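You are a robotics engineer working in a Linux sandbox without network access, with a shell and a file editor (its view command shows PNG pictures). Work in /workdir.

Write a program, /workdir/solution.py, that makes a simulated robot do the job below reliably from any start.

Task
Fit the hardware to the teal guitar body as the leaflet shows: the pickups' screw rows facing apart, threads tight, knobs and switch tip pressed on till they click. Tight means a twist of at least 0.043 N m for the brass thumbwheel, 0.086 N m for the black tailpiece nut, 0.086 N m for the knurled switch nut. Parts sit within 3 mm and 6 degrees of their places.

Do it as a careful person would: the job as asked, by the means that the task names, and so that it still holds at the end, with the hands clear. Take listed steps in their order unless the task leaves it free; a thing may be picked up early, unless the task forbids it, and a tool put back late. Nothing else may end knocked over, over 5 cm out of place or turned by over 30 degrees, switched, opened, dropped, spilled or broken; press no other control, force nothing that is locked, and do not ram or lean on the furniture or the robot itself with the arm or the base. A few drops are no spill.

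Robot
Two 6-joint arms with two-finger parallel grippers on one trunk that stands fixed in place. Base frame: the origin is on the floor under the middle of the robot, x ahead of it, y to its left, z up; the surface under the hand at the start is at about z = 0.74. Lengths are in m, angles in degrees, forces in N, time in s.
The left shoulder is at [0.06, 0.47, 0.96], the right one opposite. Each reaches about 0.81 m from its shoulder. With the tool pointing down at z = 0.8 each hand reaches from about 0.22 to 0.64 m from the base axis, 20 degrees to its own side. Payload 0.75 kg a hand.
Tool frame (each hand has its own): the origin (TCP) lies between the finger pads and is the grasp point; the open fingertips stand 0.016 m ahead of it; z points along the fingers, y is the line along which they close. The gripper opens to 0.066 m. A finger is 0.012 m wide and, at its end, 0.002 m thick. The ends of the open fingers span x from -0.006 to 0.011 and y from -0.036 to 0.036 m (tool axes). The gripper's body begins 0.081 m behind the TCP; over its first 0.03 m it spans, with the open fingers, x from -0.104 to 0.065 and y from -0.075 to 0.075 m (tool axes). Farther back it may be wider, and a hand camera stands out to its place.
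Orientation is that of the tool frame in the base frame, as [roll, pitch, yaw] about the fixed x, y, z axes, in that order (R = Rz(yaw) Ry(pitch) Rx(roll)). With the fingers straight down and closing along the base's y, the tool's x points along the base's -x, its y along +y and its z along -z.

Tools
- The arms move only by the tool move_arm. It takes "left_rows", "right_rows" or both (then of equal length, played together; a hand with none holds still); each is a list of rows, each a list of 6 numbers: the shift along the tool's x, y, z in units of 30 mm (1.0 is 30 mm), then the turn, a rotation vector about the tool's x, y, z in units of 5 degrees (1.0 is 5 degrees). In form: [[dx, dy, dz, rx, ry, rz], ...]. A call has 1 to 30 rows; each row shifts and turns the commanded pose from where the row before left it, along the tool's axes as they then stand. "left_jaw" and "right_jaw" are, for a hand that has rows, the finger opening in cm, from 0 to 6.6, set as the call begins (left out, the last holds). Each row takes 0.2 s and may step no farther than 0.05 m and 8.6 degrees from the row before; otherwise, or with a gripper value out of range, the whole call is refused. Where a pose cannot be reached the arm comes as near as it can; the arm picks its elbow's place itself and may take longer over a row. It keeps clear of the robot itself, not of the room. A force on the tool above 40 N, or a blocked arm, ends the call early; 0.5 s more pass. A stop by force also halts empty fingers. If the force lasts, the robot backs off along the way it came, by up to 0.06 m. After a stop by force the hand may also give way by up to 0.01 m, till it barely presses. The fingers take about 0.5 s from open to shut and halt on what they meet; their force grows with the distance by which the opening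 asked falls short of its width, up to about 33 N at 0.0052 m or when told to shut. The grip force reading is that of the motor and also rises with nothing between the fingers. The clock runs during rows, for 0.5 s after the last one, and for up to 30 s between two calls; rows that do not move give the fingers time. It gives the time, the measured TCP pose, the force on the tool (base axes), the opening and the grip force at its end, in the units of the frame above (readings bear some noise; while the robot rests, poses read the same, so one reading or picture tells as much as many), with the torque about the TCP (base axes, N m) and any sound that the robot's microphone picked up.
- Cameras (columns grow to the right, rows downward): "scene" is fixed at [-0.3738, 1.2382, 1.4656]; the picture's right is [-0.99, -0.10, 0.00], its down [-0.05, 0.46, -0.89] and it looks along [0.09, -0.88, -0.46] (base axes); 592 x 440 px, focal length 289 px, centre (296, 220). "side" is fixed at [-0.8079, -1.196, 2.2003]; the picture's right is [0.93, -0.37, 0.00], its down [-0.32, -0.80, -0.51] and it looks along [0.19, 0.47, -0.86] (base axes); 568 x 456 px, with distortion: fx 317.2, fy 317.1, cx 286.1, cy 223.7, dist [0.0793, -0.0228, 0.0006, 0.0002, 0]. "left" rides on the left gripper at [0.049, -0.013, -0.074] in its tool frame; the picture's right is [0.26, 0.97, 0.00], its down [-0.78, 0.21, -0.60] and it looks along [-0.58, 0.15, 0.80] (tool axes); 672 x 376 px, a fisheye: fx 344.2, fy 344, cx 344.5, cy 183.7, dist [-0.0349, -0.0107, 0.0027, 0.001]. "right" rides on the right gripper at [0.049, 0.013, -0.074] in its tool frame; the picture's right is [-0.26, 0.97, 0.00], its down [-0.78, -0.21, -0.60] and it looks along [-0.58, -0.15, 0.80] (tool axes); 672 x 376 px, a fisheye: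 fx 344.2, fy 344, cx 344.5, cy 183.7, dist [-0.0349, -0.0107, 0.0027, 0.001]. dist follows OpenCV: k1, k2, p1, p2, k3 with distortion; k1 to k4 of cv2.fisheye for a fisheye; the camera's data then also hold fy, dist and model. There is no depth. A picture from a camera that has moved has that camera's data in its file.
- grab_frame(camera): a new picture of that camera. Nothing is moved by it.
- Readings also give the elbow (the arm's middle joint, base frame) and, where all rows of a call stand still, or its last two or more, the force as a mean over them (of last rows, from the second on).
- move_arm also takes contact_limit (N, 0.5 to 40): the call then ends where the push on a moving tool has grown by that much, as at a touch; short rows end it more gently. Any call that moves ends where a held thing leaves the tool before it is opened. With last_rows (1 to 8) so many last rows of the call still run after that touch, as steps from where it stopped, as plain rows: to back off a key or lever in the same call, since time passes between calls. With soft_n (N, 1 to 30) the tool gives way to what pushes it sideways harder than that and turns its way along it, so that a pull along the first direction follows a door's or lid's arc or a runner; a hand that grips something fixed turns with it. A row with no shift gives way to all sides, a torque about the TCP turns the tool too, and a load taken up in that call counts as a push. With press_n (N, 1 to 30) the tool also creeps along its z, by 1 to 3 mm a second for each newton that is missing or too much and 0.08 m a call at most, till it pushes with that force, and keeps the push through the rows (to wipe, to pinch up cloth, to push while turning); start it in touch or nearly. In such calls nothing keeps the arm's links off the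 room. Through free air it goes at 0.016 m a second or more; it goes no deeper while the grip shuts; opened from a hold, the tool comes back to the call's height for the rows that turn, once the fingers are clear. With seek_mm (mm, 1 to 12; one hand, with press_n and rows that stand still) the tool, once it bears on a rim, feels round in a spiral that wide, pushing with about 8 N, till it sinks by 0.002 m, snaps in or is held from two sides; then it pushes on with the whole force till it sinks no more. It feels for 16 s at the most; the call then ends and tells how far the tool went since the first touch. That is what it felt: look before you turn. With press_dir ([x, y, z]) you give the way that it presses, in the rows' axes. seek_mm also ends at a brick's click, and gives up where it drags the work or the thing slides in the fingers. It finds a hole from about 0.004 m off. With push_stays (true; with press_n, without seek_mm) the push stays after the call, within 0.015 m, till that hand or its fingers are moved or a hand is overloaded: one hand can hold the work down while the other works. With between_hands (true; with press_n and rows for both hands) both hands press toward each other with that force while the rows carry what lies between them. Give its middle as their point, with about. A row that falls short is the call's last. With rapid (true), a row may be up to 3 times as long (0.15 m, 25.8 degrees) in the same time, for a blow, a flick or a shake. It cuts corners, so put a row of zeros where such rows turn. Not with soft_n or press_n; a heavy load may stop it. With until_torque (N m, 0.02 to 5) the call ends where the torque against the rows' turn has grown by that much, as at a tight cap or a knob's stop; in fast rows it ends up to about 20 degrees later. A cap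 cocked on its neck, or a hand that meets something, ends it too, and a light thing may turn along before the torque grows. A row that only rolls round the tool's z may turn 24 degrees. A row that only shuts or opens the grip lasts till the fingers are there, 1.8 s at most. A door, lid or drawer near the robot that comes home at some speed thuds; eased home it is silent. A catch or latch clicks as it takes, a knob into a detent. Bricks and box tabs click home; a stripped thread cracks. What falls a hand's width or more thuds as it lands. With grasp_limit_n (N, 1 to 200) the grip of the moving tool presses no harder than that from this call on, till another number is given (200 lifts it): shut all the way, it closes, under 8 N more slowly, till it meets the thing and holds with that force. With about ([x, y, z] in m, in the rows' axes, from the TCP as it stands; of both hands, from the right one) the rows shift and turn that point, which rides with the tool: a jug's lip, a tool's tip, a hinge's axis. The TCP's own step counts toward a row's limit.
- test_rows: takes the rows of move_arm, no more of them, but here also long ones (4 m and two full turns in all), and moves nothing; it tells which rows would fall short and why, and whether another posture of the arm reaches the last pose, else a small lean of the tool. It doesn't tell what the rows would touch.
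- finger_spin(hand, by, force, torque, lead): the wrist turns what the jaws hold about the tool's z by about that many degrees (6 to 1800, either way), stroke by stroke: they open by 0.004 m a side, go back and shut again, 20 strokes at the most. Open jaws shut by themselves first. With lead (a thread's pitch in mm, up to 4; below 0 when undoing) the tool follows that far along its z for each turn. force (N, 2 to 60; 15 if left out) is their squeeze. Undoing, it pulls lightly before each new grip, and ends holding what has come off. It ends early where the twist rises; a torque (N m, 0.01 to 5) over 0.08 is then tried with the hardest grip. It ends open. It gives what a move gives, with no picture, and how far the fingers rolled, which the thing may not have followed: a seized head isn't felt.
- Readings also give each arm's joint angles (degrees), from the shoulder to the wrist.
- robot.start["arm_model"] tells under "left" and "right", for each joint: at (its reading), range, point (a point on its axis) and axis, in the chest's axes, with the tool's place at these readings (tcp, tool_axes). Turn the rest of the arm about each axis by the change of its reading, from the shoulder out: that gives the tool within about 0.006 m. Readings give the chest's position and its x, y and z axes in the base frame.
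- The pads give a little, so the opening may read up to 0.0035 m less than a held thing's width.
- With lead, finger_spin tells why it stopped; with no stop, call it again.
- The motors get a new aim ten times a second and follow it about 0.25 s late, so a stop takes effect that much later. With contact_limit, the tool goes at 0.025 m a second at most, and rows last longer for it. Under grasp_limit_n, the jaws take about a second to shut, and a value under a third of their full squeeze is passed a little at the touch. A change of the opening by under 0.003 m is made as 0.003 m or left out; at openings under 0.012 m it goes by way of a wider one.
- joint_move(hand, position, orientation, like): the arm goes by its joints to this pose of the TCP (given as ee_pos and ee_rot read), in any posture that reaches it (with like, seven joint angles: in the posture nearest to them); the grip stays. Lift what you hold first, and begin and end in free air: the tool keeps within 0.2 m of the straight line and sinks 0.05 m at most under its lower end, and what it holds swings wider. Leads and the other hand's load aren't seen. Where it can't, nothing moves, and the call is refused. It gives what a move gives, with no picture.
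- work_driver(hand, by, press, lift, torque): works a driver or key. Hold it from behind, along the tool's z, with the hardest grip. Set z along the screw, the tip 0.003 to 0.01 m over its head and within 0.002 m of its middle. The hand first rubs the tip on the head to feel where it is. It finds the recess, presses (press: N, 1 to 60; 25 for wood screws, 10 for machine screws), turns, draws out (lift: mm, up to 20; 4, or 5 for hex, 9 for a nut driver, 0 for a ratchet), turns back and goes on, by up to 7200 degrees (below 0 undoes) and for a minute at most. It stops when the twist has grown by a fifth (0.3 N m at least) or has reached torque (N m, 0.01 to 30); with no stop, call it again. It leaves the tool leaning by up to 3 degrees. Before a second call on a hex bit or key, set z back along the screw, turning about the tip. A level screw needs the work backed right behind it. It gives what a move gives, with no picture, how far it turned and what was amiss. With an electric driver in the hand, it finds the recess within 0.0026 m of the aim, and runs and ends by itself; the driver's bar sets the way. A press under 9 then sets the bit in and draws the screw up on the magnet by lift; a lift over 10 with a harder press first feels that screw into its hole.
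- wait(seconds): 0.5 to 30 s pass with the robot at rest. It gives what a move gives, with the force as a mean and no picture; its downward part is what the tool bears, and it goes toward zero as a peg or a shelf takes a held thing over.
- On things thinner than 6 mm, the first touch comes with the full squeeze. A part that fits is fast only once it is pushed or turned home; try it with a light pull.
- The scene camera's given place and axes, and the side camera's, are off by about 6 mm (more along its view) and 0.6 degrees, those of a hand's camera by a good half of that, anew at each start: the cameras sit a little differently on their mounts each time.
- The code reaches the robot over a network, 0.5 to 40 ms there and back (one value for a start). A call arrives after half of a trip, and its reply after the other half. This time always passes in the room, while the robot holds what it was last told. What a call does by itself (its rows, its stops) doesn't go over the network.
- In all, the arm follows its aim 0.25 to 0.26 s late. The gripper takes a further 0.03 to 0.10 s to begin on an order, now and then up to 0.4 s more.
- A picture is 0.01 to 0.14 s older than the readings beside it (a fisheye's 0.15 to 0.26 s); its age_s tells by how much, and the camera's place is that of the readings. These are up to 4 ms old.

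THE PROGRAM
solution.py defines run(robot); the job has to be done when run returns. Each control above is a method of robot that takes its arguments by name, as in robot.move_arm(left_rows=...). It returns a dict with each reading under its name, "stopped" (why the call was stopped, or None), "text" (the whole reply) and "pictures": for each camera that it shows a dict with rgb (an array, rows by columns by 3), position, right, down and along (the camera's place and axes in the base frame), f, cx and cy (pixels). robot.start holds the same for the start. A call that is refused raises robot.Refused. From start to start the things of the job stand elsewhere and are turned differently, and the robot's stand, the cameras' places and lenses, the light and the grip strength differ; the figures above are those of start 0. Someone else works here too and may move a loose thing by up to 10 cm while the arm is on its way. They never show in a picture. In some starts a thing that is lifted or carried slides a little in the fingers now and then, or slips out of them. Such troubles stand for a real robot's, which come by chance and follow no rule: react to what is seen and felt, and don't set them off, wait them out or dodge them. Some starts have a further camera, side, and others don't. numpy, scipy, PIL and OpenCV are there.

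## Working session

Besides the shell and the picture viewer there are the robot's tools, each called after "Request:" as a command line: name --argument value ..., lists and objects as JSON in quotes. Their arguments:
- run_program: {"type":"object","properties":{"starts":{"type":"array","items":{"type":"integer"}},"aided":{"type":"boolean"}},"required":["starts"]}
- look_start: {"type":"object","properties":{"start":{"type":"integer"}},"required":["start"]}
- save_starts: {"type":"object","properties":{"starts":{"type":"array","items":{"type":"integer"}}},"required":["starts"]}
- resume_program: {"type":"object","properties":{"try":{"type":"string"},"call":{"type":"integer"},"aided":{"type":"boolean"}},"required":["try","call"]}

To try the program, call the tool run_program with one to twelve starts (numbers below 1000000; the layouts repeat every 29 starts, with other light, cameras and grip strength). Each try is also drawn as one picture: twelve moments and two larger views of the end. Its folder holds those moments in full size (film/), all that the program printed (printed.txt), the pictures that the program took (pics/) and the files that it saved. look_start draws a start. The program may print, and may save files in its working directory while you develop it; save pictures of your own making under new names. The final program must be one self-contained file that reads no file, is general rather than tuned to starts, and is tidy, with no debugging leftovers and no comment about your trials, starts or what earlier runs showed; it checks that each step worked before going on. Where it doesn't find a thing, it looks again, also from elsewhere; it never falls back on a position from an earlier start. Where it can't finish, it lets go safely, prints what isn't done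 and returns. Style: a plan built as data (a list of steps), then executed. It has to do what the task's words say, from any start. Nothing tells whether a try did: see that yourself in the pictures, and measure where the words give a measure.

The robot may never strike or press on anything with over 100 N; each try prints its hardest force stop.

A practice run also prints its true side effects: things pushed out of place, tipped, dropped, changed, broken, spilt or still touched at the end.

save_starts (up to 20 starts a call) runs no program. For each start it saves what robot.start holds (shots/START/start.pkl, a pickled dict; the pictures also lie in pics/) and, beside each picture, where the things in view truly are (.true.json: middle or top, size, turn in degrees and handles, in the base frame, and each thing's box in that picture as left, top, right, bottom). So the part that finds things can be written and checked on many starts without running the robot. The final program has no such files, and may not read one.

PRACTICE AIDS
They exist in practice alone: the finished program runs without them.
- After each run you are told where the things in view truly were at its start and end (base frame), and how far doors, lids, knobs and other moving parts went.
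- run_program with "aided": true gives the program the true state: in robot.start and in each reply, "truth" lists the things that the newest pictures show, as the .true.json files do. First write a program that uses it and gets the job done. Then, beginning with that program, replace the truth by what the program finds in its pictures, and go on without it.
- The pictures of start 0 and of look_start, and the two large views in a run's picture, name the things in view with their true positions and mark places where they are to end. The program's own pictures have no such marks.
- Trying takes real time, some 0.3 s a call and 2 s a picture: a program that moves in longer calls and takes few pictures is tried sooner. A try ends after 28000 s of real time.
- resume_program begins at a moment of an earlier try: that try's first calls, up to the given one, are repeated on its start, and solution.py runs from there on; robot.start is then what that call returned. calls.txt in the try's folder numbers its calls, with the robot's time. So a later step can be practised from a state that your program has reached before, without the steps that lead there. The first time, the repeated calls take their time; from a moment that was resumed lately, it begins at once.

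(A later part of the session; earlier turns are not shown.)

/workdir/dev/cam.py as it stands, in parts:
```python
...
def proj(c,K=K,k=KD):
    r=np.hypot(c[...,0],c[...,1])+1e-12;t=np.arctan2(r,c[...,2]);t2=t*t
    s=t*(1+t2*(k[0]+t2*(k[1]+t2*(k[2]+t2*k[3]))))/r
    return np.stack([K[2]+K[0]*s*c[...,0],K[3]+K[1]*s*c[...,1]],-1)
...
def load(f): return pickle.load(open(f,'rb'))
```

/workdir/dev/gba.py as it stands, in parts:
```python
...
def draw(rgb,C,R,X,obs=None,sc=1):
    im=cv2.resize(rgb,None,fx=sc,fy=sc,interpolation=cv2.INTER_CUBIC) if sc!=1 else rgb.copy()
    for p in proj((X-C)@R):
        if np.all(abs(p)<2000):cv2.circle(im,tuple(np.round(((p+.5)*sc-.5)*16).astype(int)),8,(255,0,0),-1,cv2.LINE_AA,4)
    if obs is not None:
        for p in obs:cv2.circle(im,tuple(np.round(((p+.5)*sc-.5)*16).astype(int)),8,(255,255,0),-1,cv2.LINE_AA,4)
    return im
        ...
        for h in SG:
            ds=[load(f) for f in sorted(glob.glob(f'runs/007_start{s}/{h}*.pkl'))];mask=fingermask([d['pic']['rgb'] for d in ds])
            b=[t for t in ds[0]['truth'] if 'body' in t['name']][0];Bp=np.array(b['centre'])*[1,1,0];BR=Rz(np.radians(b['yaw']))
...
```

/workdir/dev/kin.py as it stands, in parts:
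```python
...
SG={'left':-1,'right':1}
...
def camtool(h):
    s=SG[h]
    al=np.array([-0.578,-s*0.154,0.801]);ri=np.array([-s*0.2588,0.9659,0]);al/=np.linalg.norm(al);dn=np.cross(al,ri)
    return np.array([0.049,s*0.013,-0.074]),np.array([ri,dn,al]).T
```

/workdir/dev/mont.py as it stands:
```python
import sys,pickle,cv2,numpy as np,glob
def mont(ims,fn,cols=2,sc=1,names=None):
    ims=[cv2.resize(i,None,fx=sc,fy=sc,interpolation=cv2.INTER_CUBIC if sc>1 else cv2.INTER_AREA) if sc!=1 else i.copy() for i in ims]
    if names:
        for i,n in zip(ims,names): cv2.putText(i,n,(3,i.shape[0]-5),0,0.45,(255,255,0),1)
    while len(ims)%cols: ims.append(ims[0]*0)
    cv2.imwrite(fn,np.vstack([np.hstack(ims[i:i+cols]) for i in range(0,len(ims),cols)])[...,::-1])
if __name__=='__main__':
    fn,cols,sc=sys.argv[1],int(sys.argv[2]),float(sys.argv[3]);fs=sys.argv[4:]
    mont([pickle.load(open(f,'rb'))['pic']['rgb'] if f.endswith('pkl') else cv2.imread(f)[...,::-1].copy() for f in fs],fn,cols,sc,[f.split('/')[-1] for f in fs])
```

Request:
run_program --starts '[0]' --aided true

```text
start 0: the program ran to its end; ended at 112 s after 138 calls; force stops 0; side effects: none; picture: runs/008_start0/film.png
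truly, at the start (base frame, m): teal guitar body middle [0.447, 0.027, 0.776], turned -90.0 degrees; covered pickup middle [0.292, 0.309, 0.752], turned 105.0 degrees; cream pickup ring middle [0.463, 0.3, 0.744], turned -97.0 degrees; covered pickup middle [0.344, 0.398, 0.752], turned 30.0 degrees; cream pickup ring middle [0.47, 0.389, 0.744], turned -80.0 degrees; six-saddle bridge middle [0.551, 0.368, 0.747], turned -11.0 degrees; chrome tailpiece middle [0.614, 0.359, 0.747], turned 169.0 degrees; cream control panel middle [0.326, -0.385, 0.756], turned 45.0 degrees; output jack middle [0.644, -0.309, 0.753], turned -110.0 degrees; round switch plate middle [0.46, -0.433, 0.741], turned -93.0 degrees; black pickguard middle [0.573, -0.277, 0.749], turned -90.0 degrees; black tailpiece nut middle [0.424, -0.337, 0.747], turned -110.0 degrees; brass thumbwheel middle [0.509, -0.347, 0.744], turned -87.0 degrees; black tailpiece nut middle [0.687, -0.363, 0.747], turned 33.0 degrees; chrome dome knob middle [0.41, -0.264, 0.75], turned 108.0 degrees; chrome dome knob middle [0.624, -0.443, 0.75], turned -29.0 degrees
truly, at the end (base frame, m): teal guitar body middle [0.447, 0.027, 0.776], turned -90.0 degrees; covered pickup middle [0.292, 0.309, 0.752], turned 105.0 degrees; cream pickup ring middle [0.463, 0.3, 0.744], turned -97.0 degrees; covered pickup middle [0.344, 0.398, 0.752], turned 30.0 degrees; cream pickup ring middle [0.47, 0.389, 0.744], turned -80.0 degrees; six-saddle bridge middle [0.551, 0.368, 0.747], turned -11.0 degrees; chrome tailpiece middle [0.614, 0.359, 0.747], turned 169.0 degrees; cream control panel middle [0.326, -0.385, 0.756], turned 45.0 degrees; output jack middle [0.644, -0.309, 0.753], turned -110.0 degrees; round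 switch plate middle [0.46, -0.433, 0.741], turned -93.0 degrees; black pickguard middle [0.573, -0.277, 0.749], turned -90.0 degrees; brass thumbwheel middle [0.569, -0.448, 0.744], turned -114.0 degrees; black tailpiece nut middle [0.424, -0.337, 0.747], turned -110.0 degrees; brass thumbwheel middle [0.509, -0.347, 0.744], turned -87.0 degrees; black tailpiece nut middle [0.687, -0.363, 0.747], turned 33.0 degrees; chrome dome knob middle [0.41, -0.264, 0.75], turned 108.0 degrees
```

```bash
cd /workdir; python3 - <<'E'
import pickle,numpy as np
np.set_printoptions(precision=2,suppress=True,linewidth=200)
L=pickle.load(open('runs/008_start0/log.pkl','rb'))
c0,q0,p0=L[0][1:4]
for i,(tag,qc,q,p,f,t) in enumerate(L):
    if i<48 or i>=88 or i%2: print(tag,*('%.2f'%x for x in np.degrees(qc-c0)),'|',*('%.2f'%x for x in np.degrees(q-q0)),'|',*('%.1f'%x for x in (p-p0)*1000))
E
python3 dev/mont.py pics/a.png 2 1 runs/008_start0/left00{1,3,5,7}f.pkl runs/008_start0/right00{1,5}f.pkl
```

```text
zero 0.00 0.00 0.00 0.00 0.00 0.00 | 0.00 0.00 0.00 0.00 0.00 0.00 | 0.0 0.0 0.0
zero 0.00 0.00 0.00 0.00 0.00 0.00 | 0.00 0.03 -0.05 -0.00 0.07 0.00 | -0.1 0.0 -0.1
zero 0.00 0.00 0.00 0.00 0.00 0.00 | 0.00 0.04 -0.05 -0.00 0.06 0.00 | -0.1 0.0 -0.2
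zero 0.00 0.00 0.00 0.00 0.00 0.00 | -0.00 0.04 -0.04 -0.00 0.05 -0.00 | 0.0 0.1 -0.3
zero 0.00 0.00 0.00 0.00 0.00 0.00 | -0.00 0.04 -0.02 -0.00 0.04 -0.00 | -0.1 0.1 -0.4
zero 0.00 0.00 0.00 0.00 0.00 0.00 | -0.00 0.09 -0.02 -0.00 0.03 -0.00 | -0.1 0.1 -0.5
zero 0.00 0.00 0.00 0.00 0.00 0.00 | 0.05 0.09 -0.02 -0.00 0.02 -0.00 | -0.1 0.1 -0.6
zero 0.00 0.00 0.00 0.00 0.00 0.00 | 0.05 0.09 0.00 -0.00 0.01 0.00 | -0.2 0.1 -0.7
q3 0.00 0.00 0.00 0.08 0.00 0.00 | 0.05 0.09 0.01 -0.00 0.00 0.00 | -0.2 0.1 -0.8
q3 0.00 0.00 0.00 0.16 0.00 0.00 | 0.06 0.10 0.00 0.10 -0.01 -0.00 | -0.5 -0.3 -1.0
q3 0.00 0.00 0.00 0.24 0.00 0.00 | 0.07 0.10 0.02 0.10 -0.07 0.00 | -0.6 -0.3 -1.1
q3 0.00 0.00 0.00 0.32 0.00 0.00 | 0.07 0.14 0.01 0.10 -0.00 0.00 | -0.6 -0.3 -1.3
q3 0.00 0.00 0.00 0.40 0.00 0.00 | 0.06 0.14 0.05 0.10 -0.14 -0.00 | -0.4 -0.4 -1.7
q3 0.00 0.00 0.00 0.48 0.00 0.00 | 0.06 0.13 0.09 0.72 -0.17 -0.10 | -1.9 -1.8 -1.8
q3 0.00 0.00 0.00 0.56 0.00 0.00 | 0.06 0.13 0.09 0.72 -0.17 -0.10 | -1.9 -1.8 -1.8
q3 0.00 0.00 0.00 0.64 0.00 0.00 | 0.06 0.15 0.05 0.72 -0.10 -0.10 | -2.0 -1.7 -1.8
q3 0.00 0.00 0.00 0.72 0.00 0.00 | 0.06 0.15 0.06 0.72 -0.11 -0.10 | -2.0 -1.7 -1.9
q3 0.00 0.00 0.00 0.80 0.00 0.00 | 0.06 0.20 0.06 0.72 -0.06 -0.10 | -2.0 -1.7 -2.0
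q3 0.00 0.00 0.00 0.72 0.00 0.00 | 0.06 0.21 0.05 0.72 -0.06 -0.09 | -2.0 -1.8 -2.0
q3 0.00 0.00 0.00 0.64 0.00 0.00 | 0.06 0.21 0.05 0.72 -0.06 -0.09 | -2.0 -1.8 -2.0
q3 0.00 0.00 0.00 0.56 0.00 0.00 | 0.07 0.21 0.06 0.72 -0.07 -0.09 | -2.1 -1.8 -2.1
q3 0.00 0.00 0.00 0.48 0.00 0.00 | 0.06 0.20 0.08 0.72 -0.08 -0.09 | -2.1 -1.7 -2.2
q3 0.00 0.00 0.00 0.40 0.00 0.00 | 0.06 0.21 0.09 0.72 -0.09 -0.09 | -2.1 -1.7 -2.3
q3 0.00 0.00 0.00 0.32 0.00 0.00 | 0.05 0.25 0.01 0.41 -0.01 -0.06 | -1.2 -0.8 -2.4
q3 0.00 0.00 0.00 0.24 0.00 0.00 | 0.06 0.25 0.04 0.31 -0.04 -0.08 | -1.2 -0.6 -2.6
q3 0.00 0.00 0.00 0.16 0.00 0.00 | 0.06 0.24 0.06 0.31 -0.05 -0.08 | -1.3 -0.6 -2.7
q3 0.00 0.00 0.00 0.08 0.00 0.00 | 0.06 0.24 0.08 0.31 -0.07 -0.08 | -1.3 -0.5 -2.9
q3 0.00 0.00 0.00 0.00 0.00 0.00 | 0.06 0.24 0.13 0.31 -0.07 -0.08 | -1.3 -0.5 -2.9
q4 0.00 0.00 0.00 0.00 0.08 0.00 | 0.06 0.23 0.14 0.31 -0.07 -0.08 | -1.4 -0.5 -2.7
q4 0.00 0.00 0.00 0.00 0.16 0.00 | 0.07 0.22 0.16 0.31 -0.08 -0.08 | -1.5 -0.5 -2.8
q4 0.00 0.00 0.00 0.00 0.24 0.00 | 0.07 0.24 0.14 0.31 0.08 -0.08 | -1.9 -0.1 -2.9
q4 0.00 0.00 0.00 0.00 0.32 0.00 | 0.07 0.30 0.12 0.31 0.18 -0.08 | -2.1 0.1 -2.9
q4 0.00 0.00 0.00 0.00 0.40 0.00 | 0.07 0.30 0.12 0.31 0.18 -0.08 | -2.1 0.1 -2.9
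q4 0.00 0.00 0.00 0.00 0.48 0.00 | 0.06 0.29 0.14 0.31 0.17 -0.08 | -2.1 0.2 -2.9
q4 0.00 0.00 0.00 0.00 0.56 0.00 | 0.06 0.29 0.14 0.31 0.17 -0.08 | -2.1 0.2 -3.0
q4 0.00 0.00 0.00 0.00 0.64 0.00 | 0.06 0.33 0.09 0.31 0.38 -0.08 | -2.4 0.5 -3.1
q4 0.00 0.00 0.00 0.00 0.72 0.00 | 0.07 0.30 0.15 0.31 0.35 -0.08 | -2.7 0.6 -3.2
q4 0.00 0.00 0.00 0.00 0.80 0.00 | 0.07 0.29 0.17 0.31 0.34 -0.07 | -2.8 0.6 -3.3
q4 0.00 0.00 0.00 0.00 0.72 0.00 | 0.07 0.29 0.18 0.31 0.33 -0.08 | -2.8 0.7 -3.3
q4 0.00 0.00 0.00 0.00 0.64 0.00 | 0.07 0.32 0.13 0.31 0.40 -0.07 | -2.9 0.7 -3.4
q4 0.00 0.00 0.00 0.00 0.56 0.00 | 0.07 0.31 0.15 0.31 0.49 -0.07 | -3.2 1.0 -3.4
q4 0.00 0.00 0.00 0.00 0.48 0.00 | 0.07 0.30 0.16 0.31 0.53 -0.08 | -3.2 1.1 -3.4
q4 0.00 0.00 0.00 0.00 0.40 0.00 | 0.06 0.31 0.15 0.31 0.54 -0.08 | -3.1 1.1 -3.4
q4 0.00 0.00 0.00 0.00 0.32 0.00 | 0.06 0.32 0.15 0.31 0.53 -0.08 | -3.1 1.1 -3.5
q4 0.00 0.00 0.00 0.00 0.24 0.00 | 0.06 0.32 0.14 0.31 0.54 -0.09 | -3.0 1.1 -3.5
q4 0.00 0.00 0.00 0.00 0.16 0.00 | 0.06 0.33 0.14 0.31 0.48 -0.09 | -3.0 1.1 -3.6
q4 0.00 0.00 0.00 0.00 0.08 0.00 | 0.06 0.34 0.11 0.31 0.50 -0.08 | -2.9 1.0 -3.5
q4 0.00 0.00 0.00 0.00 0.00 0.00 | 0.06 0.35 0.03 0.31 0.52 -0.08 | -2.8 0.9 -3.4
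q5 0.00 0.00 0.00 0.00 0.00 0.30 | 0.06 0.38 0.06 0.31 0.46 -0.08 | -2.7 0.8 -3.3
q5 0.00 0.00 0.00 0.00 0.00 0.60 | 0.07 0.40 -0.03 0.21 0.47 0.34 | -2.5 0.7 -3.4
q5 0.00 0.00 0.00 0.00 0.00 0.90 | 0.06 0.42 -0.05 0.21 0.48 0.73 | -2.3 0.7 -3.5
q5 0.00 0.00 0.00 0.00 0.00 1.20 | 0.07 0.39 0.02 0.21 0.34 0.73 | -2.3 0.7 -3.6
q5 0.00 0.00 0.00 0.00 0.00 1.50 | 0.05 0.42 -0.02 0.21 0.35 1.07 | -2.0 0.7 -3.8
q5 0.00 0.00 0.00 0.00 0.00 1.20 | 0.07 0.42 -0.01 0.16 0.34 1.10 | -2.0 0.7 -3.9
q5 0.00 0.00 0.00 0.00 0.00 0.90 | 0.06 0.44 -0.04 0.11 0.36 1.10 | -1.8 0.7 -3.9
q5 0.00 0.00 0.00 0.00 0.00 0.60 | 0.06 0.43 -0.02 0.11 0.34 0.89 | -1.8 0.8 -4.0
q5 0.00 0.00 0.00 0.00 0.00 0.30 | 0.06 0.44 -0.03 0.11 0.34 0.49 | -1.7 0.8 -4.1
q5 0.00 0.00 0.00 0.00 0.00 0.00 | 0.08 0.46 -0.05 0.00 0.29 0.32 | -1.6 0.8 -4.2
q0 0.12 0.00 0.00 0.00 0.00 0.00 | 0.08 0.52 -0.06 0.00 0.29 0.33 | -1.6 0.7 -4.3
q0 0.24 0.00 0.00 0.00 0.00 0.00 | 0.26 0.52 -0.08 0.00 0.31 0.21 | -2.5 -0.4 -4.1
q0 0.36 0.00 0.00 0.00 0.00 0.00 | 0.40 0.51 0.01 0.00 0.28 0.25 | -3.8 -1.6 -4.3
q0 0.48 0.00 0.00 0.00 0.00 0.00 | 0.57 0.51 0.03 0.00 0.26 0.22 | -4.6 -2.4 -4.6
q0 0.60 0.00 0.00 0.00 0.00 0.00 | 0.67 0.55 -0.02 0.00 0.28 0.12 | -5.0 -3.3 -4.7
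q0 0.48 0.00 0.00 0.00 0.00 0.00 | 0.68 0.56 -0.04 0.00 0.28 0.13 | -5.1 -3.5 -4.7
q0 0.36 0.00 0.00 0.00 0.00 0.00 | 0.68 0.56 -0.04 -0.00 0.23 0.08 | -5.1 -3.5 -4.7
q0 0.24 0.00 0.00 0.00 0.00 0.00 | 0.67 0.56 -0.05 -0.00 0.24 0.02 | -4.9 -3.4 -4.7
q0 0.12 0.00 0.00 0.00 0.00 0.00 | 0.49 0.51 0.07 -0.10 0.17 0.15 | -4.1 -1.7 -4.9
q0 0.00 0.00 0.00 0.00 0.00 0.00 | 0.38 0.52 0.04 -0.10 0.19 0.15 | -3.3 -1.0 -4.8
z 0.00 0.04 0.06 0.00 -0.10 -0.00 | 0.37 0.53 0.04 -0.10 0.19 0.13 | -3.1 -0.8 -4.9
z 0.00 0.09 0.12 0.00 -0.21 -0.00 | 0.36 0.50 0.09 -0.10 0.11 0.13 | -3.0 -0.8 -4.9
z 0.00 0.13 0.18 0.00 -0.31 -0.00 | 0.29 0.55 0.03 -0.10 0.07 0.11 | -2.5 -0.8 -5.2
z -0.00 0.18 0.24 0.00 -0.41 -0.00 | 0.31 0.53 0.04 -0.10 -0.13 0.12 | -2.2 -1.4 -5.1
z -0.00 0.22 0.29 0.00 -0.52 -0.00 | 0.10 0.52 0.09 0.10 -0.26 -0.12 | -1.2 -0.5 -5.3
z -0.00 0.27 0.35 0.00 -0.62 -0.00 | 0.10 0.54 0.07 0.10 -0.25 -0.12 | -1.1 -0.6 -5.4
z -0.00 0.31 0.41 0.00 -0.72 -0.00 | 0.09 0.54 0.14 0.10 -0.27 -0.12 | -1.1 -0.5 -5.6
z -0.00 0.36 0.47 0.00 -0.82 -0.00 | 0.09 0.61 0.12 0.10 -0.42 -0.12 | -0.7 -0.8 -5.8
z -0.00 0.40 0.52 0.00 -0.92 -0.00 | 0.09 0.61 0.14 0.10 -0.44 -0.13 | -0.7 -0.7 -6.0
z -0.00 0.45 0.58 0.00 -1.03 -0.00 | 0.09 0.59 0.27 0.10 -0.66 -0.18 | -0.7 -0.7 -6.5
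z -0.00 0.50 0.63 0.00 -1.13 -0.00 | 0.09 0.60 0.28 0.10 -0.73 -0.18 | -0.7 -0.7 -6.8
z 0.00 0.54 0.69 0.00 -1.23 -0.00 | 0.08 0.60 0.36 0.10 -0.75 -0.18 | -0.7 -0.6 -7.0
```

View /workdir/pics/a.png

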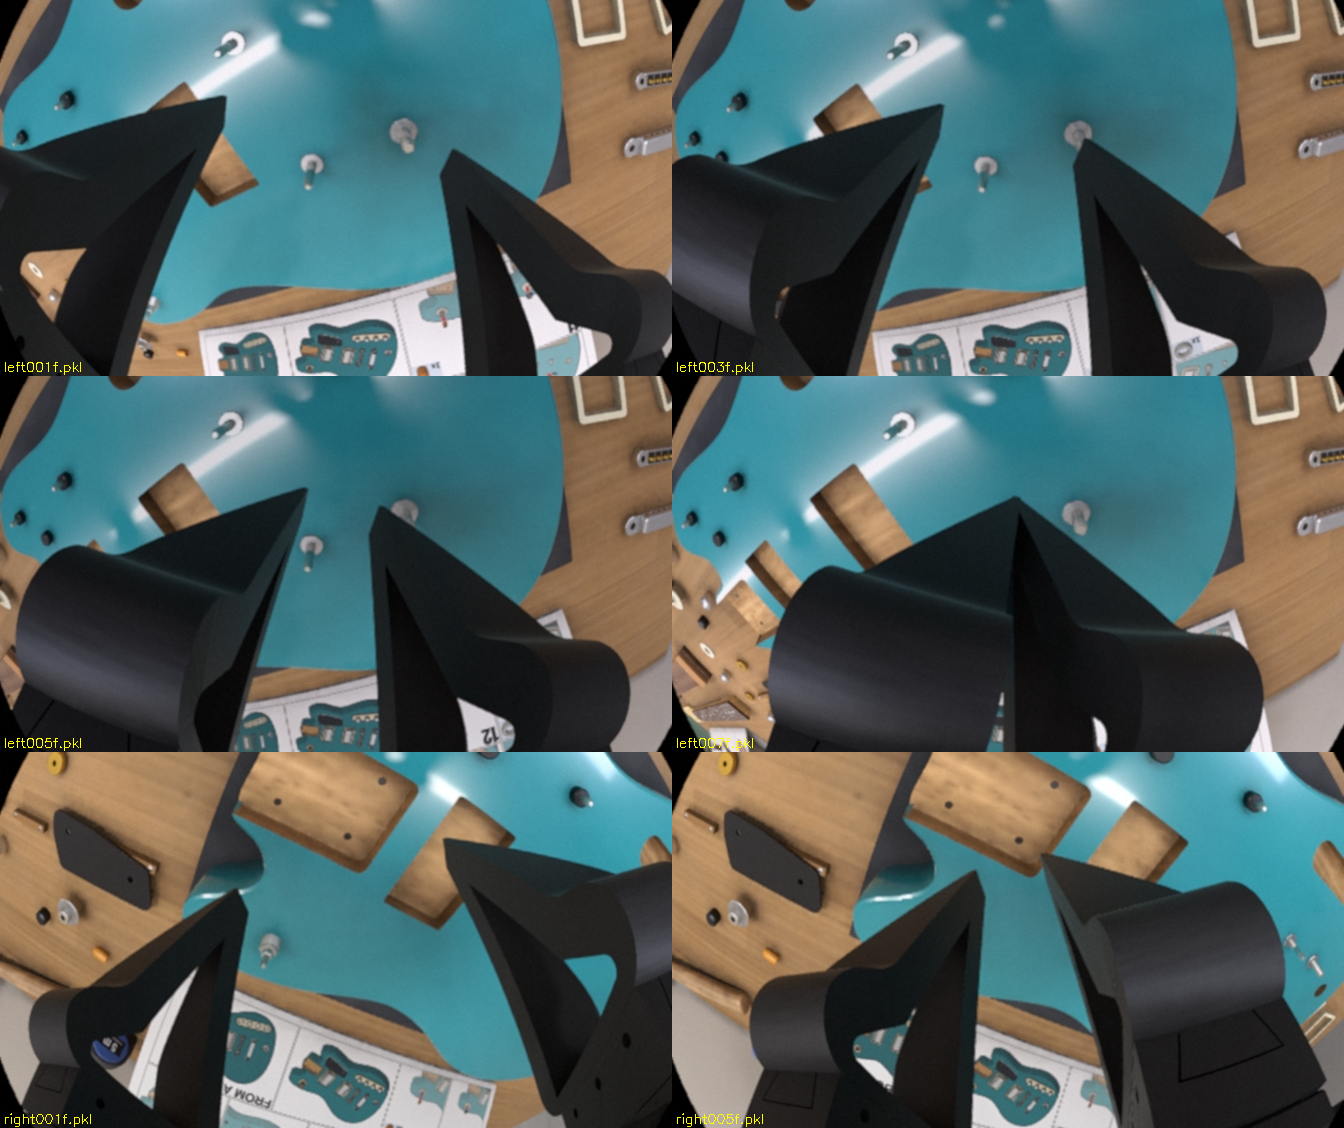

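```bash
cd /workdir; python3 - <<'E'
import sys;sys.path.insert(0,'dev')
from cam import *
ims=[]
for f in ('left001','left003','left005','right001','right003','right005'):
    d=load(f'runs/008_start0/{f}f.pkl');print(d['read'][d['hand']+'_finger_gap'],d['pic']['position'],d['pic']['right'],d['pic'].keys())
    im=((d['pic']['rgb']/255.)**0.5*255).astype(np.uint8)[70:220,180:500];im=cv2.resize(im,None,fx=2.4,fy=2.4,interpolation=cv2.INTER_CUBIC)
    ims.append(im)
mont([ims[i] for i in (0,3,1,4,2,5)],'pics/a.png',2)
print([load(f'runs/008_start0/left00{i}f.pkl')['read']['left_finger_gap'] for i in range(1,8)])
E
```

```text
0.066 [0.4049 0.1427 0.943 ] [0.4552 0.8904 0.0016] dict_keys(['position', 'right', 'down', 'along', 'f', 'cx', 'cy', 'fy', 'dist', 'model', 'age_s', 'rgb'])
0.04 [0.4044 0.1426 0.9414] [ 0.458   0.889  -0.0016] dict_keys(['position', 'right', 'down', 'along', 'f', 'cx', 'cy', 'fy', 'dist', 'model', 'age_s', 'rgb'])
0.02 [0.4043 0.1431 0.9404] [0.4585 0.8887 0.005 ] dict_keys(['position', 'right', 'down', 'along', 'f', 'cx', 'cy', 'fy', 'dist', 'model', 'age_s', 'rgb'])
0.066 [ 0.4066 -0.1429  0.9424] [-0.4555  0.8903 -0.0012] dict_keys(['position', 'right', 'down', 'along', 'f', 'cx', 'cy', 'fy', 'dist', 'model', 'age_s', 'rgb'])
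0.04 [ 0.4064 -0.143   0.9411] [-0.4611  0.8874 -0.001 ] dict_keys(['position', 'right', 'down', 'along', 'f', 'cx', 'cy', 'fy', 'dist', 'model', 'age_s', 'rgb'])
0.02 [ 0.4061 -0.1434  0.9402] [-0.461   0.8874 -0.001 ] dict_keys(['position', 'right', 'down', 'along', 'f', 'cx', 'cy', 'fy', 'dist', 'model', 'age_s', 'rgb'])
[0.066, 0.05, 0.04, 0.03, 0.02, 0.01, 0.0]
```

View /workdir/pics/a.png

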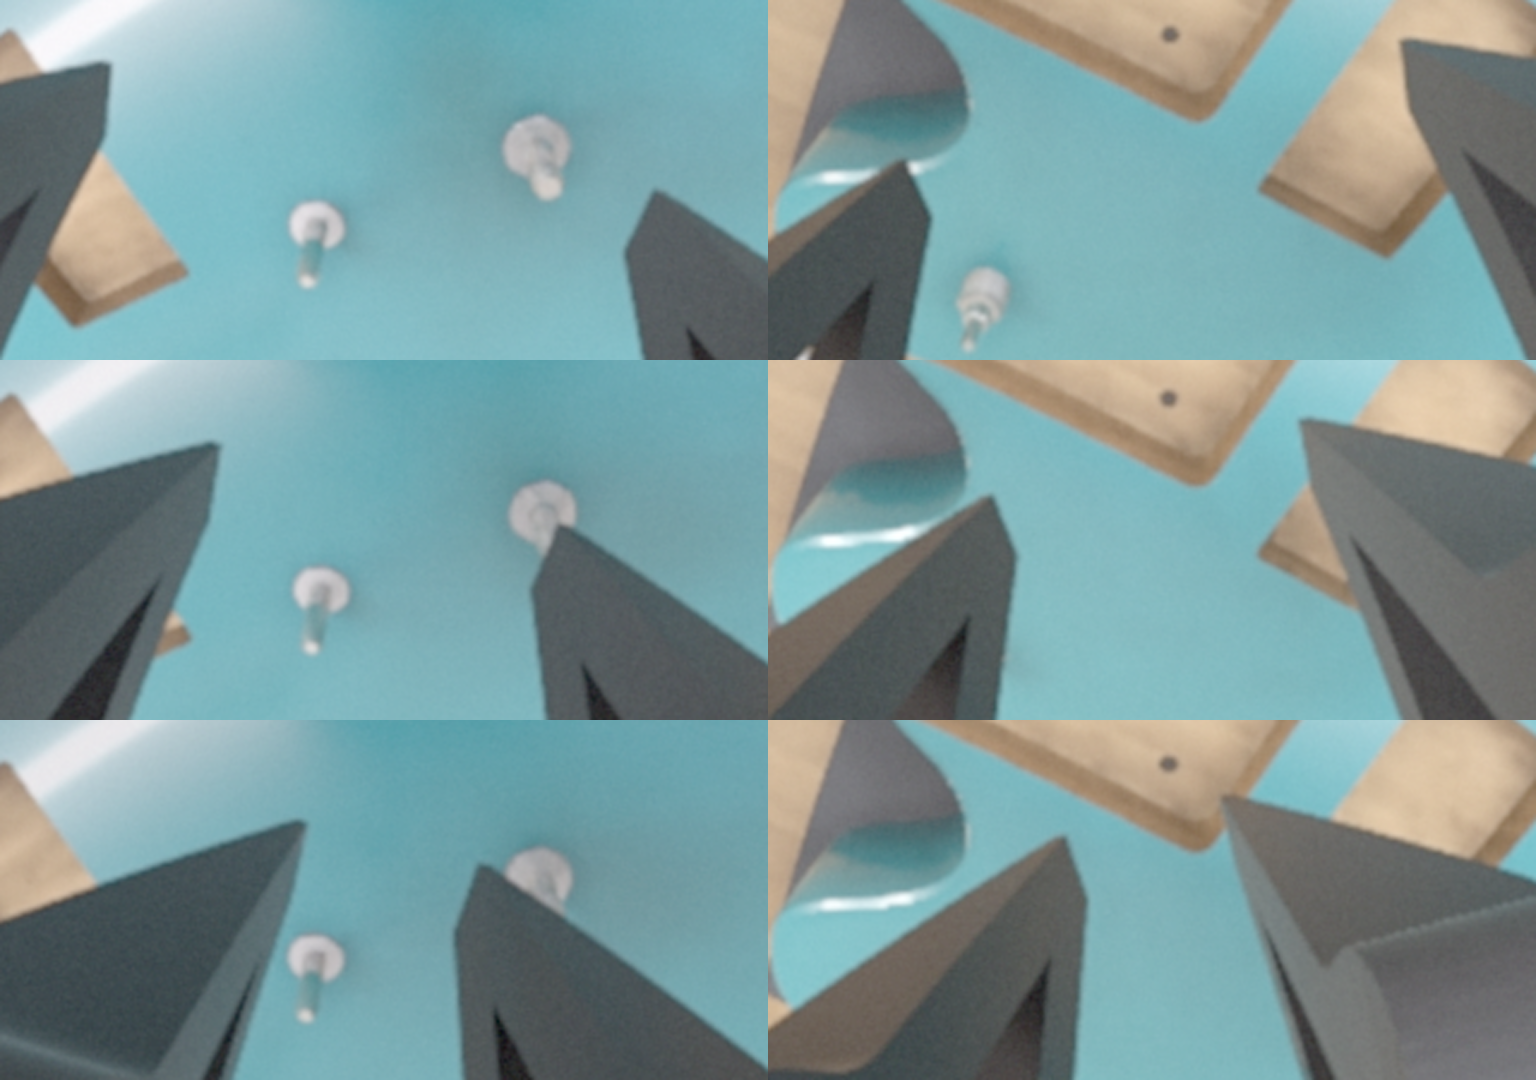

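```bash
cd /workdir; cat > dev/fing.py <<'E'
from cam import *
from scipy.optimize import least_squares
from scipy import ndimage as ndi
np.set_printoptions(precision=2,suppress=True,linewidth=200)
def edges(m,gap):
    w0,w1,zt,t,a,b,c,dg=m;X=[];T=[];I=[]
    for sy in (-1,1):
        y=gap/2+dg
        for k,(p,d,s) in enumerate([((w0,y,zt),(-1,0,0),np.linspace(1.5,9.5,8)),((-w1,y,zt),(-a,0,-1),np.linspace(2,30,14)),((w0,y+t,zt),(b,c,-1),np.linspace(1.5,22,14))]):
            f=np.array([1,sy,1]);X.append((np.array(p)+np.outer(s,d))*f);T.append(np.tile(np.array(d)*f,(len(s),1)));I+=[(sy>0)*3+k]*len(s)
    return np.vstack(X)/1000,np.vstack(T)/1000,np.array(I)
def cam(h,x):
    c,R=camtool(h);return c+x[:3]/1000,Rot.from_rotvec(np.radians(x[3:6])).as_matrix()@R
def meas(g,h,x,m,gap,rng):
    C,R=cam(h,x);X,T,I=edges(m,gap);uv=proj((X-C)@R);tt=proj((X+T*.1-C)@R)-uv;n=np.c_[tt[:,1],-tt[:,0]];n/=np.linalg.norm(n,axis=1,keepdims=True)
    sg=np.array([1,1,-1,-1,-1,1])[I];n*=sg[:,None]
    s=np.arange(-rng-2,rng+2.01,.5);P=(uv[:,None]+s[None,:,None]*n[:,None]).astype(np.float32)
    pr=cv2.remap(g,P[...,0],P[...,1],cv2.INTER_LINEAR);G=ndi.gaussian_filter1d(pr,1.5,axis=1,order=1)*2;G2=G/(pr+20);G2[:,:4]=G2[:,-4:]=0
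    k=np.clip(G2.argmax(1),3,len(s)-4);i=np.arange(len(X))
    for _ in range(2):k=k+np.argmax([G[i,k-1],G[i,k],G[i,k+1]],0)-1
    a,b,d=G[i,k-1],G[i,k],G[i,k+1];off=s[k]+.25*(a-d)/np.minimum(a-2*b+d,-1e-6);good=(b>8)&(b>=a)&(b>=d)
    return np.where(good)[0],(uv+n*off[:,None])[good],n[good]
m=np.array([5.5,5.5,16,1.5,.0,.35,.55,0]);D=[]
for s in (0,19,26,14):
    for h in SG:
        ds=[load(f) for f in sorted(glob.glob(f'runs/007_start{s}/{h}*.pkl'))[:6]]
        if s==0: ds+=[load(f) for f in sorted(glob.glob(f'runs/008_start{s}/{h}*.pkl'))[:5]]*3
        D.append(dict(s=s,h=h,x=np.zeros(6),G=[(cv2.GaussianBlur(d['pic']['rgb'].astype(np.float32).max(2),(0,0),.6),d['read'][h+'_finger_gap']*1000) for d in ds]))
def res(d,x,m):
    C,R=cam(d['h'],x);return np.concatenate([((proj((edges(m,gap)[0][k]-C)@R)-u)*n).sum(1) for (k,u,n),(g,gap) in zip(d['o'],d['G'])])
m0=m.copy()
for rng in (25,25,15,10,6,4,3):
    for d in D:d['o']=[meas(g,d['h'],d['x'],m,gap,rng) for g,gap in d['G']]
    def f(v):return np.concatenate([res(d,v[8+6*i:14+6*i],v[:8])/3 for i,d in enumerate(D)]+[(v[8:].reshape(-1,6)/[3,3,3,.35,.35,.35]).ravel()*.3,(v[:8]-m0)/[3,3,.01,2,.3,.3,.3,1]*.3])
    v=least_squares(f,np.r_[m,np.concatenate([d['x'] for d in D])],loss='soft_l1',f_scale=rng/20,max_nfev=8,x_scale='jac').x;m=v[:8]
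    for i,d in enumerate(D):d['x']=v[8+6*i:14+6*i]
    print(rng,m,np.array([np.median(abs(res(d,d['x'],m))) for d in D]))
for d in D:print(d['s'],d['h'],d['x'])
from gba import draw
ims=[]
for d in D[:2]:
    for j in (0,8,10):
        g,gap=d['G'][j];ims.append(draw(np.dstack([g]*3).astype(np.uint8),*cam(d['h'],d['x']),edges(m,gap)[0],d['o'][j][1],2)[100:560,250:1100])
mont(ims,'pics/a.png',2,.8)
E
time python3 dev/fing.py
```

```text
25 [ 7.27  3.95 16.    0.87  0.15  0.24 -0.01  1.19] [0.75 0.81 0.67 0.7  0.33 0.59 0.78 0.36]
25 [ 6.98  3.82 16.    0.71  0.14  0.25  0.17  1.16] [0.47 0.54 0.31 0.18 0.19 0.22 0.35 0.18]
15 [ 7.1   3.49 16.    0.46  0.15  0.26  0.25  0.92] [0.31 0.3  0.16 0.14 0.13 0.16 0.3  0.2 ]
10 [ 7.19  3.35 16.    0.42  0.15  0.25  0.3   0.85] [0.31 0.29 0.14 0.16 0.13 0.15 0.24 0.16]
6 [ 7.27  3.16 16.    0.63  0.15  0.24  0.31  0.72] [0.29 0.27 0.13 0.12 0.11 0.12 0.22 0.13]
4 [ 7.29  3.12 16.    0.7   0.16  0.24  0.31  0.73] [0.28 0.26 0.13 0.11 0.11 0.12 0.21 0.11]
3 [ 7.28  3.14 16.    0.69  0.16  0.24  0.31  0.74] [0.27 0.27 0.12 0.1  0.11 0.11 0.2  0.11]
0 left [-1.16  4.01  3.15  0.79  0.31  0.57]
0 right [-0.56 -2.18 -7.3  -1.42  0.22 -0.85]
19 left [ 3.05  1.45 -2.8   2.15  0.36  1.32]
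19 right [-1.34 -3.62 -3.99 -1.5  -0.6  -0.89]
26 left [ 0.99  2.79 -4.7   1.86 -0.34  1.29]
26 right [-2.6  -2.09  0.89 -2.21 -0.79 -1.  ]
14 left [-1.54  5.04  2.83  1.22 -0.24  0.66]
14 right [ 0.24 -4.08 -5.91 -1.66 -0.21 -0.67]
real	0m41.517s
user	0m44.678s
sys	0m0.285s
```

View /workdir/pics/a.png

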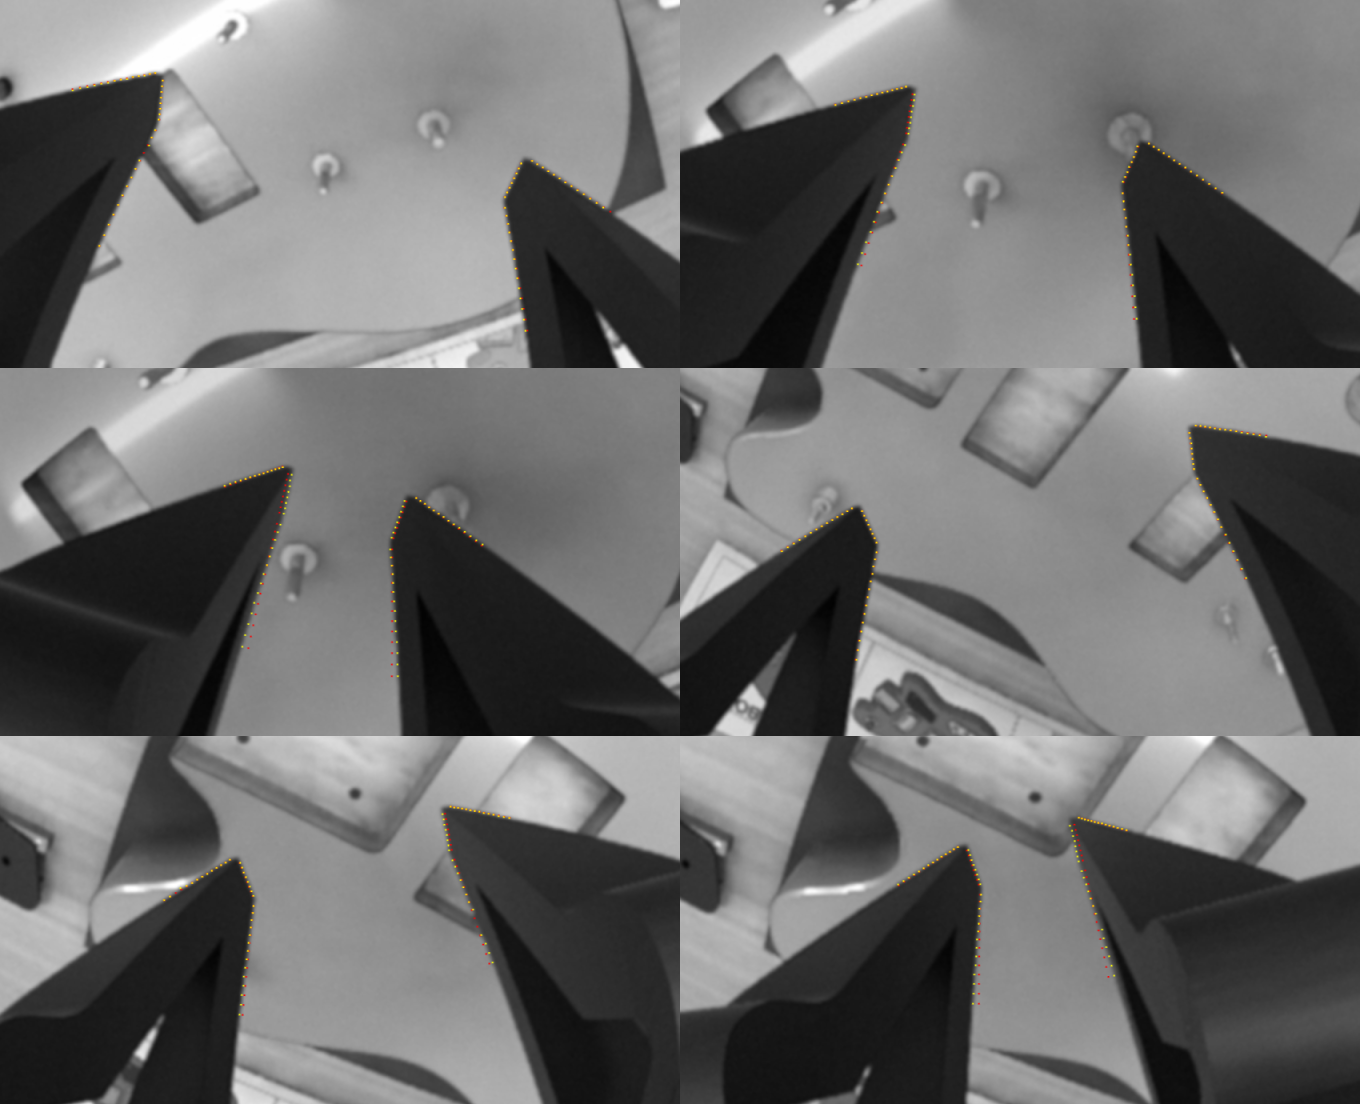

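```bash
cd /workdir; python3 - <<'E'
s=open('dev/fing.py').read()
s=s.replace("w0,w1,zt,t,a,b,c,dg=m;","w0,w1,zt,t,a,b,c,dg,e,ez,ey=m;").replace("((w0,y,zt),(-1,0,0),","((w0,y,zt),(-1,ey,ez),").replace("((-w1,y,zt),(-a,0,-1)","((-w1,y+ey*(w0+w1),zt+ez*(w0+w1)),(-a,e,-1)")
s=s.replace("m=np.array([5.5,5.5,16,1.5,.0,.35,.55,0])","m=np.array([6.5,4,16,1.0,.15,.25,.35,0.3,0.03,0,0])").replace("v[8+6*i:14+6*i]","v[11+6*i:17+6*i]").replace("v[:8]","v[:11]").replace("v[8:]","v[11:]").replace("[3,3,.01,2,.3,.3,.3,1]","[3,3,.01,2,.3,.3,.3,1,.1,.1,.1]")
s=s.replace("[:6]]","[:3]]").replace("[:5]]*3","[:5]]*2").replace("(0,8,10)","(0,5,7)").replace("(25,25,15,10,6,4,3)","(25,25,15,10,6,4,3,3)")
open('dev/fing.py','w').write(s)
E
time python3 dev/fing.py
```

```text
25 [ 6.73  4.21 16.01  1.53  0.18  0.25  0.34  0.47  0.04 -0.11  0.02] [0.87 0.86 1.39 0.83 1.05 3.63 1.53 0.85]
25 [ 6.78  4.01 16.    1.48  0.28  0.25  0.34  0.37  0.08 -0.01  0.03] [0.37 0.27 0.42 0.16 0.29 0.28 0.21 0.25]
15 [ 8.15  1.41 16.    1.74  0.42  0.21  0.41  0.18  0.13 -0.08 -0.03] [0.2  0.15 0.12 0.11 0.14 0.14 0.14 0.14]
10 [ 8.1   1.51 16.    1.99  0.41  0.21  0.42  0.12  0.13 -0.05 -0.02] [0.18 0.16 0.08 0.1  0.11 0.1  0.11 0.11]
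6 [ 8.13  1.5  16.    1.94  0.39  0.21  0.43  0.09  0.12 -0.05 -0.02] [0.14 0.13 0.08 0.08 0.09 0.08 0.09 0.11]
4 [ 8.18  1.47 16.    1.9   0.37  0.2   0.43  0.06  0.1  -0.05 -0.01] [0.09 0.1  0.08 0.08 0.08 0.07 0.11 0.1 ]
3 [ 8.2   1.45 16.    1.9   0.37  0.2   0.43  0.05  0.1  -0.04 -0.01] [0.09 0.09 0.09 0.08 0.08 0.07 0.11 0.09]
3 [ 8.19  1.45 16.    1.89  0.37  0.21  0.43  0.05  0.1  -0.04 -0.01] [0.09 0.09 0.08 0.09 0.08 0.07 0.11 0.09]
0 left [-0.55  1.53  5.79 -0.59  0.03  0.02]
0 right [-0.38  1.01 -4.52  0.22  0.17 -0.24]
19 left [ 3.03 -3.34  0.28 -0.18  0.31  0.21]
19 right [-1.74 -0.1  -1.67  0.29 -0.26 -0.18]
26 left [ 0.83 -1.28 -2.03 -0.15 -0.22  0.43]
26 right [-3.36  1.99  3.29 -0.06 -0.24 -0.1 ]
14 left [-1.82  2.09  4.95 -0.34  0.09  0.  ]
14 right [ 0.07 -0.61 -3.51  0.05 -0.02  0.02]
real	0m21.041s
user	0m24.759s
sys	0m0.140s
```

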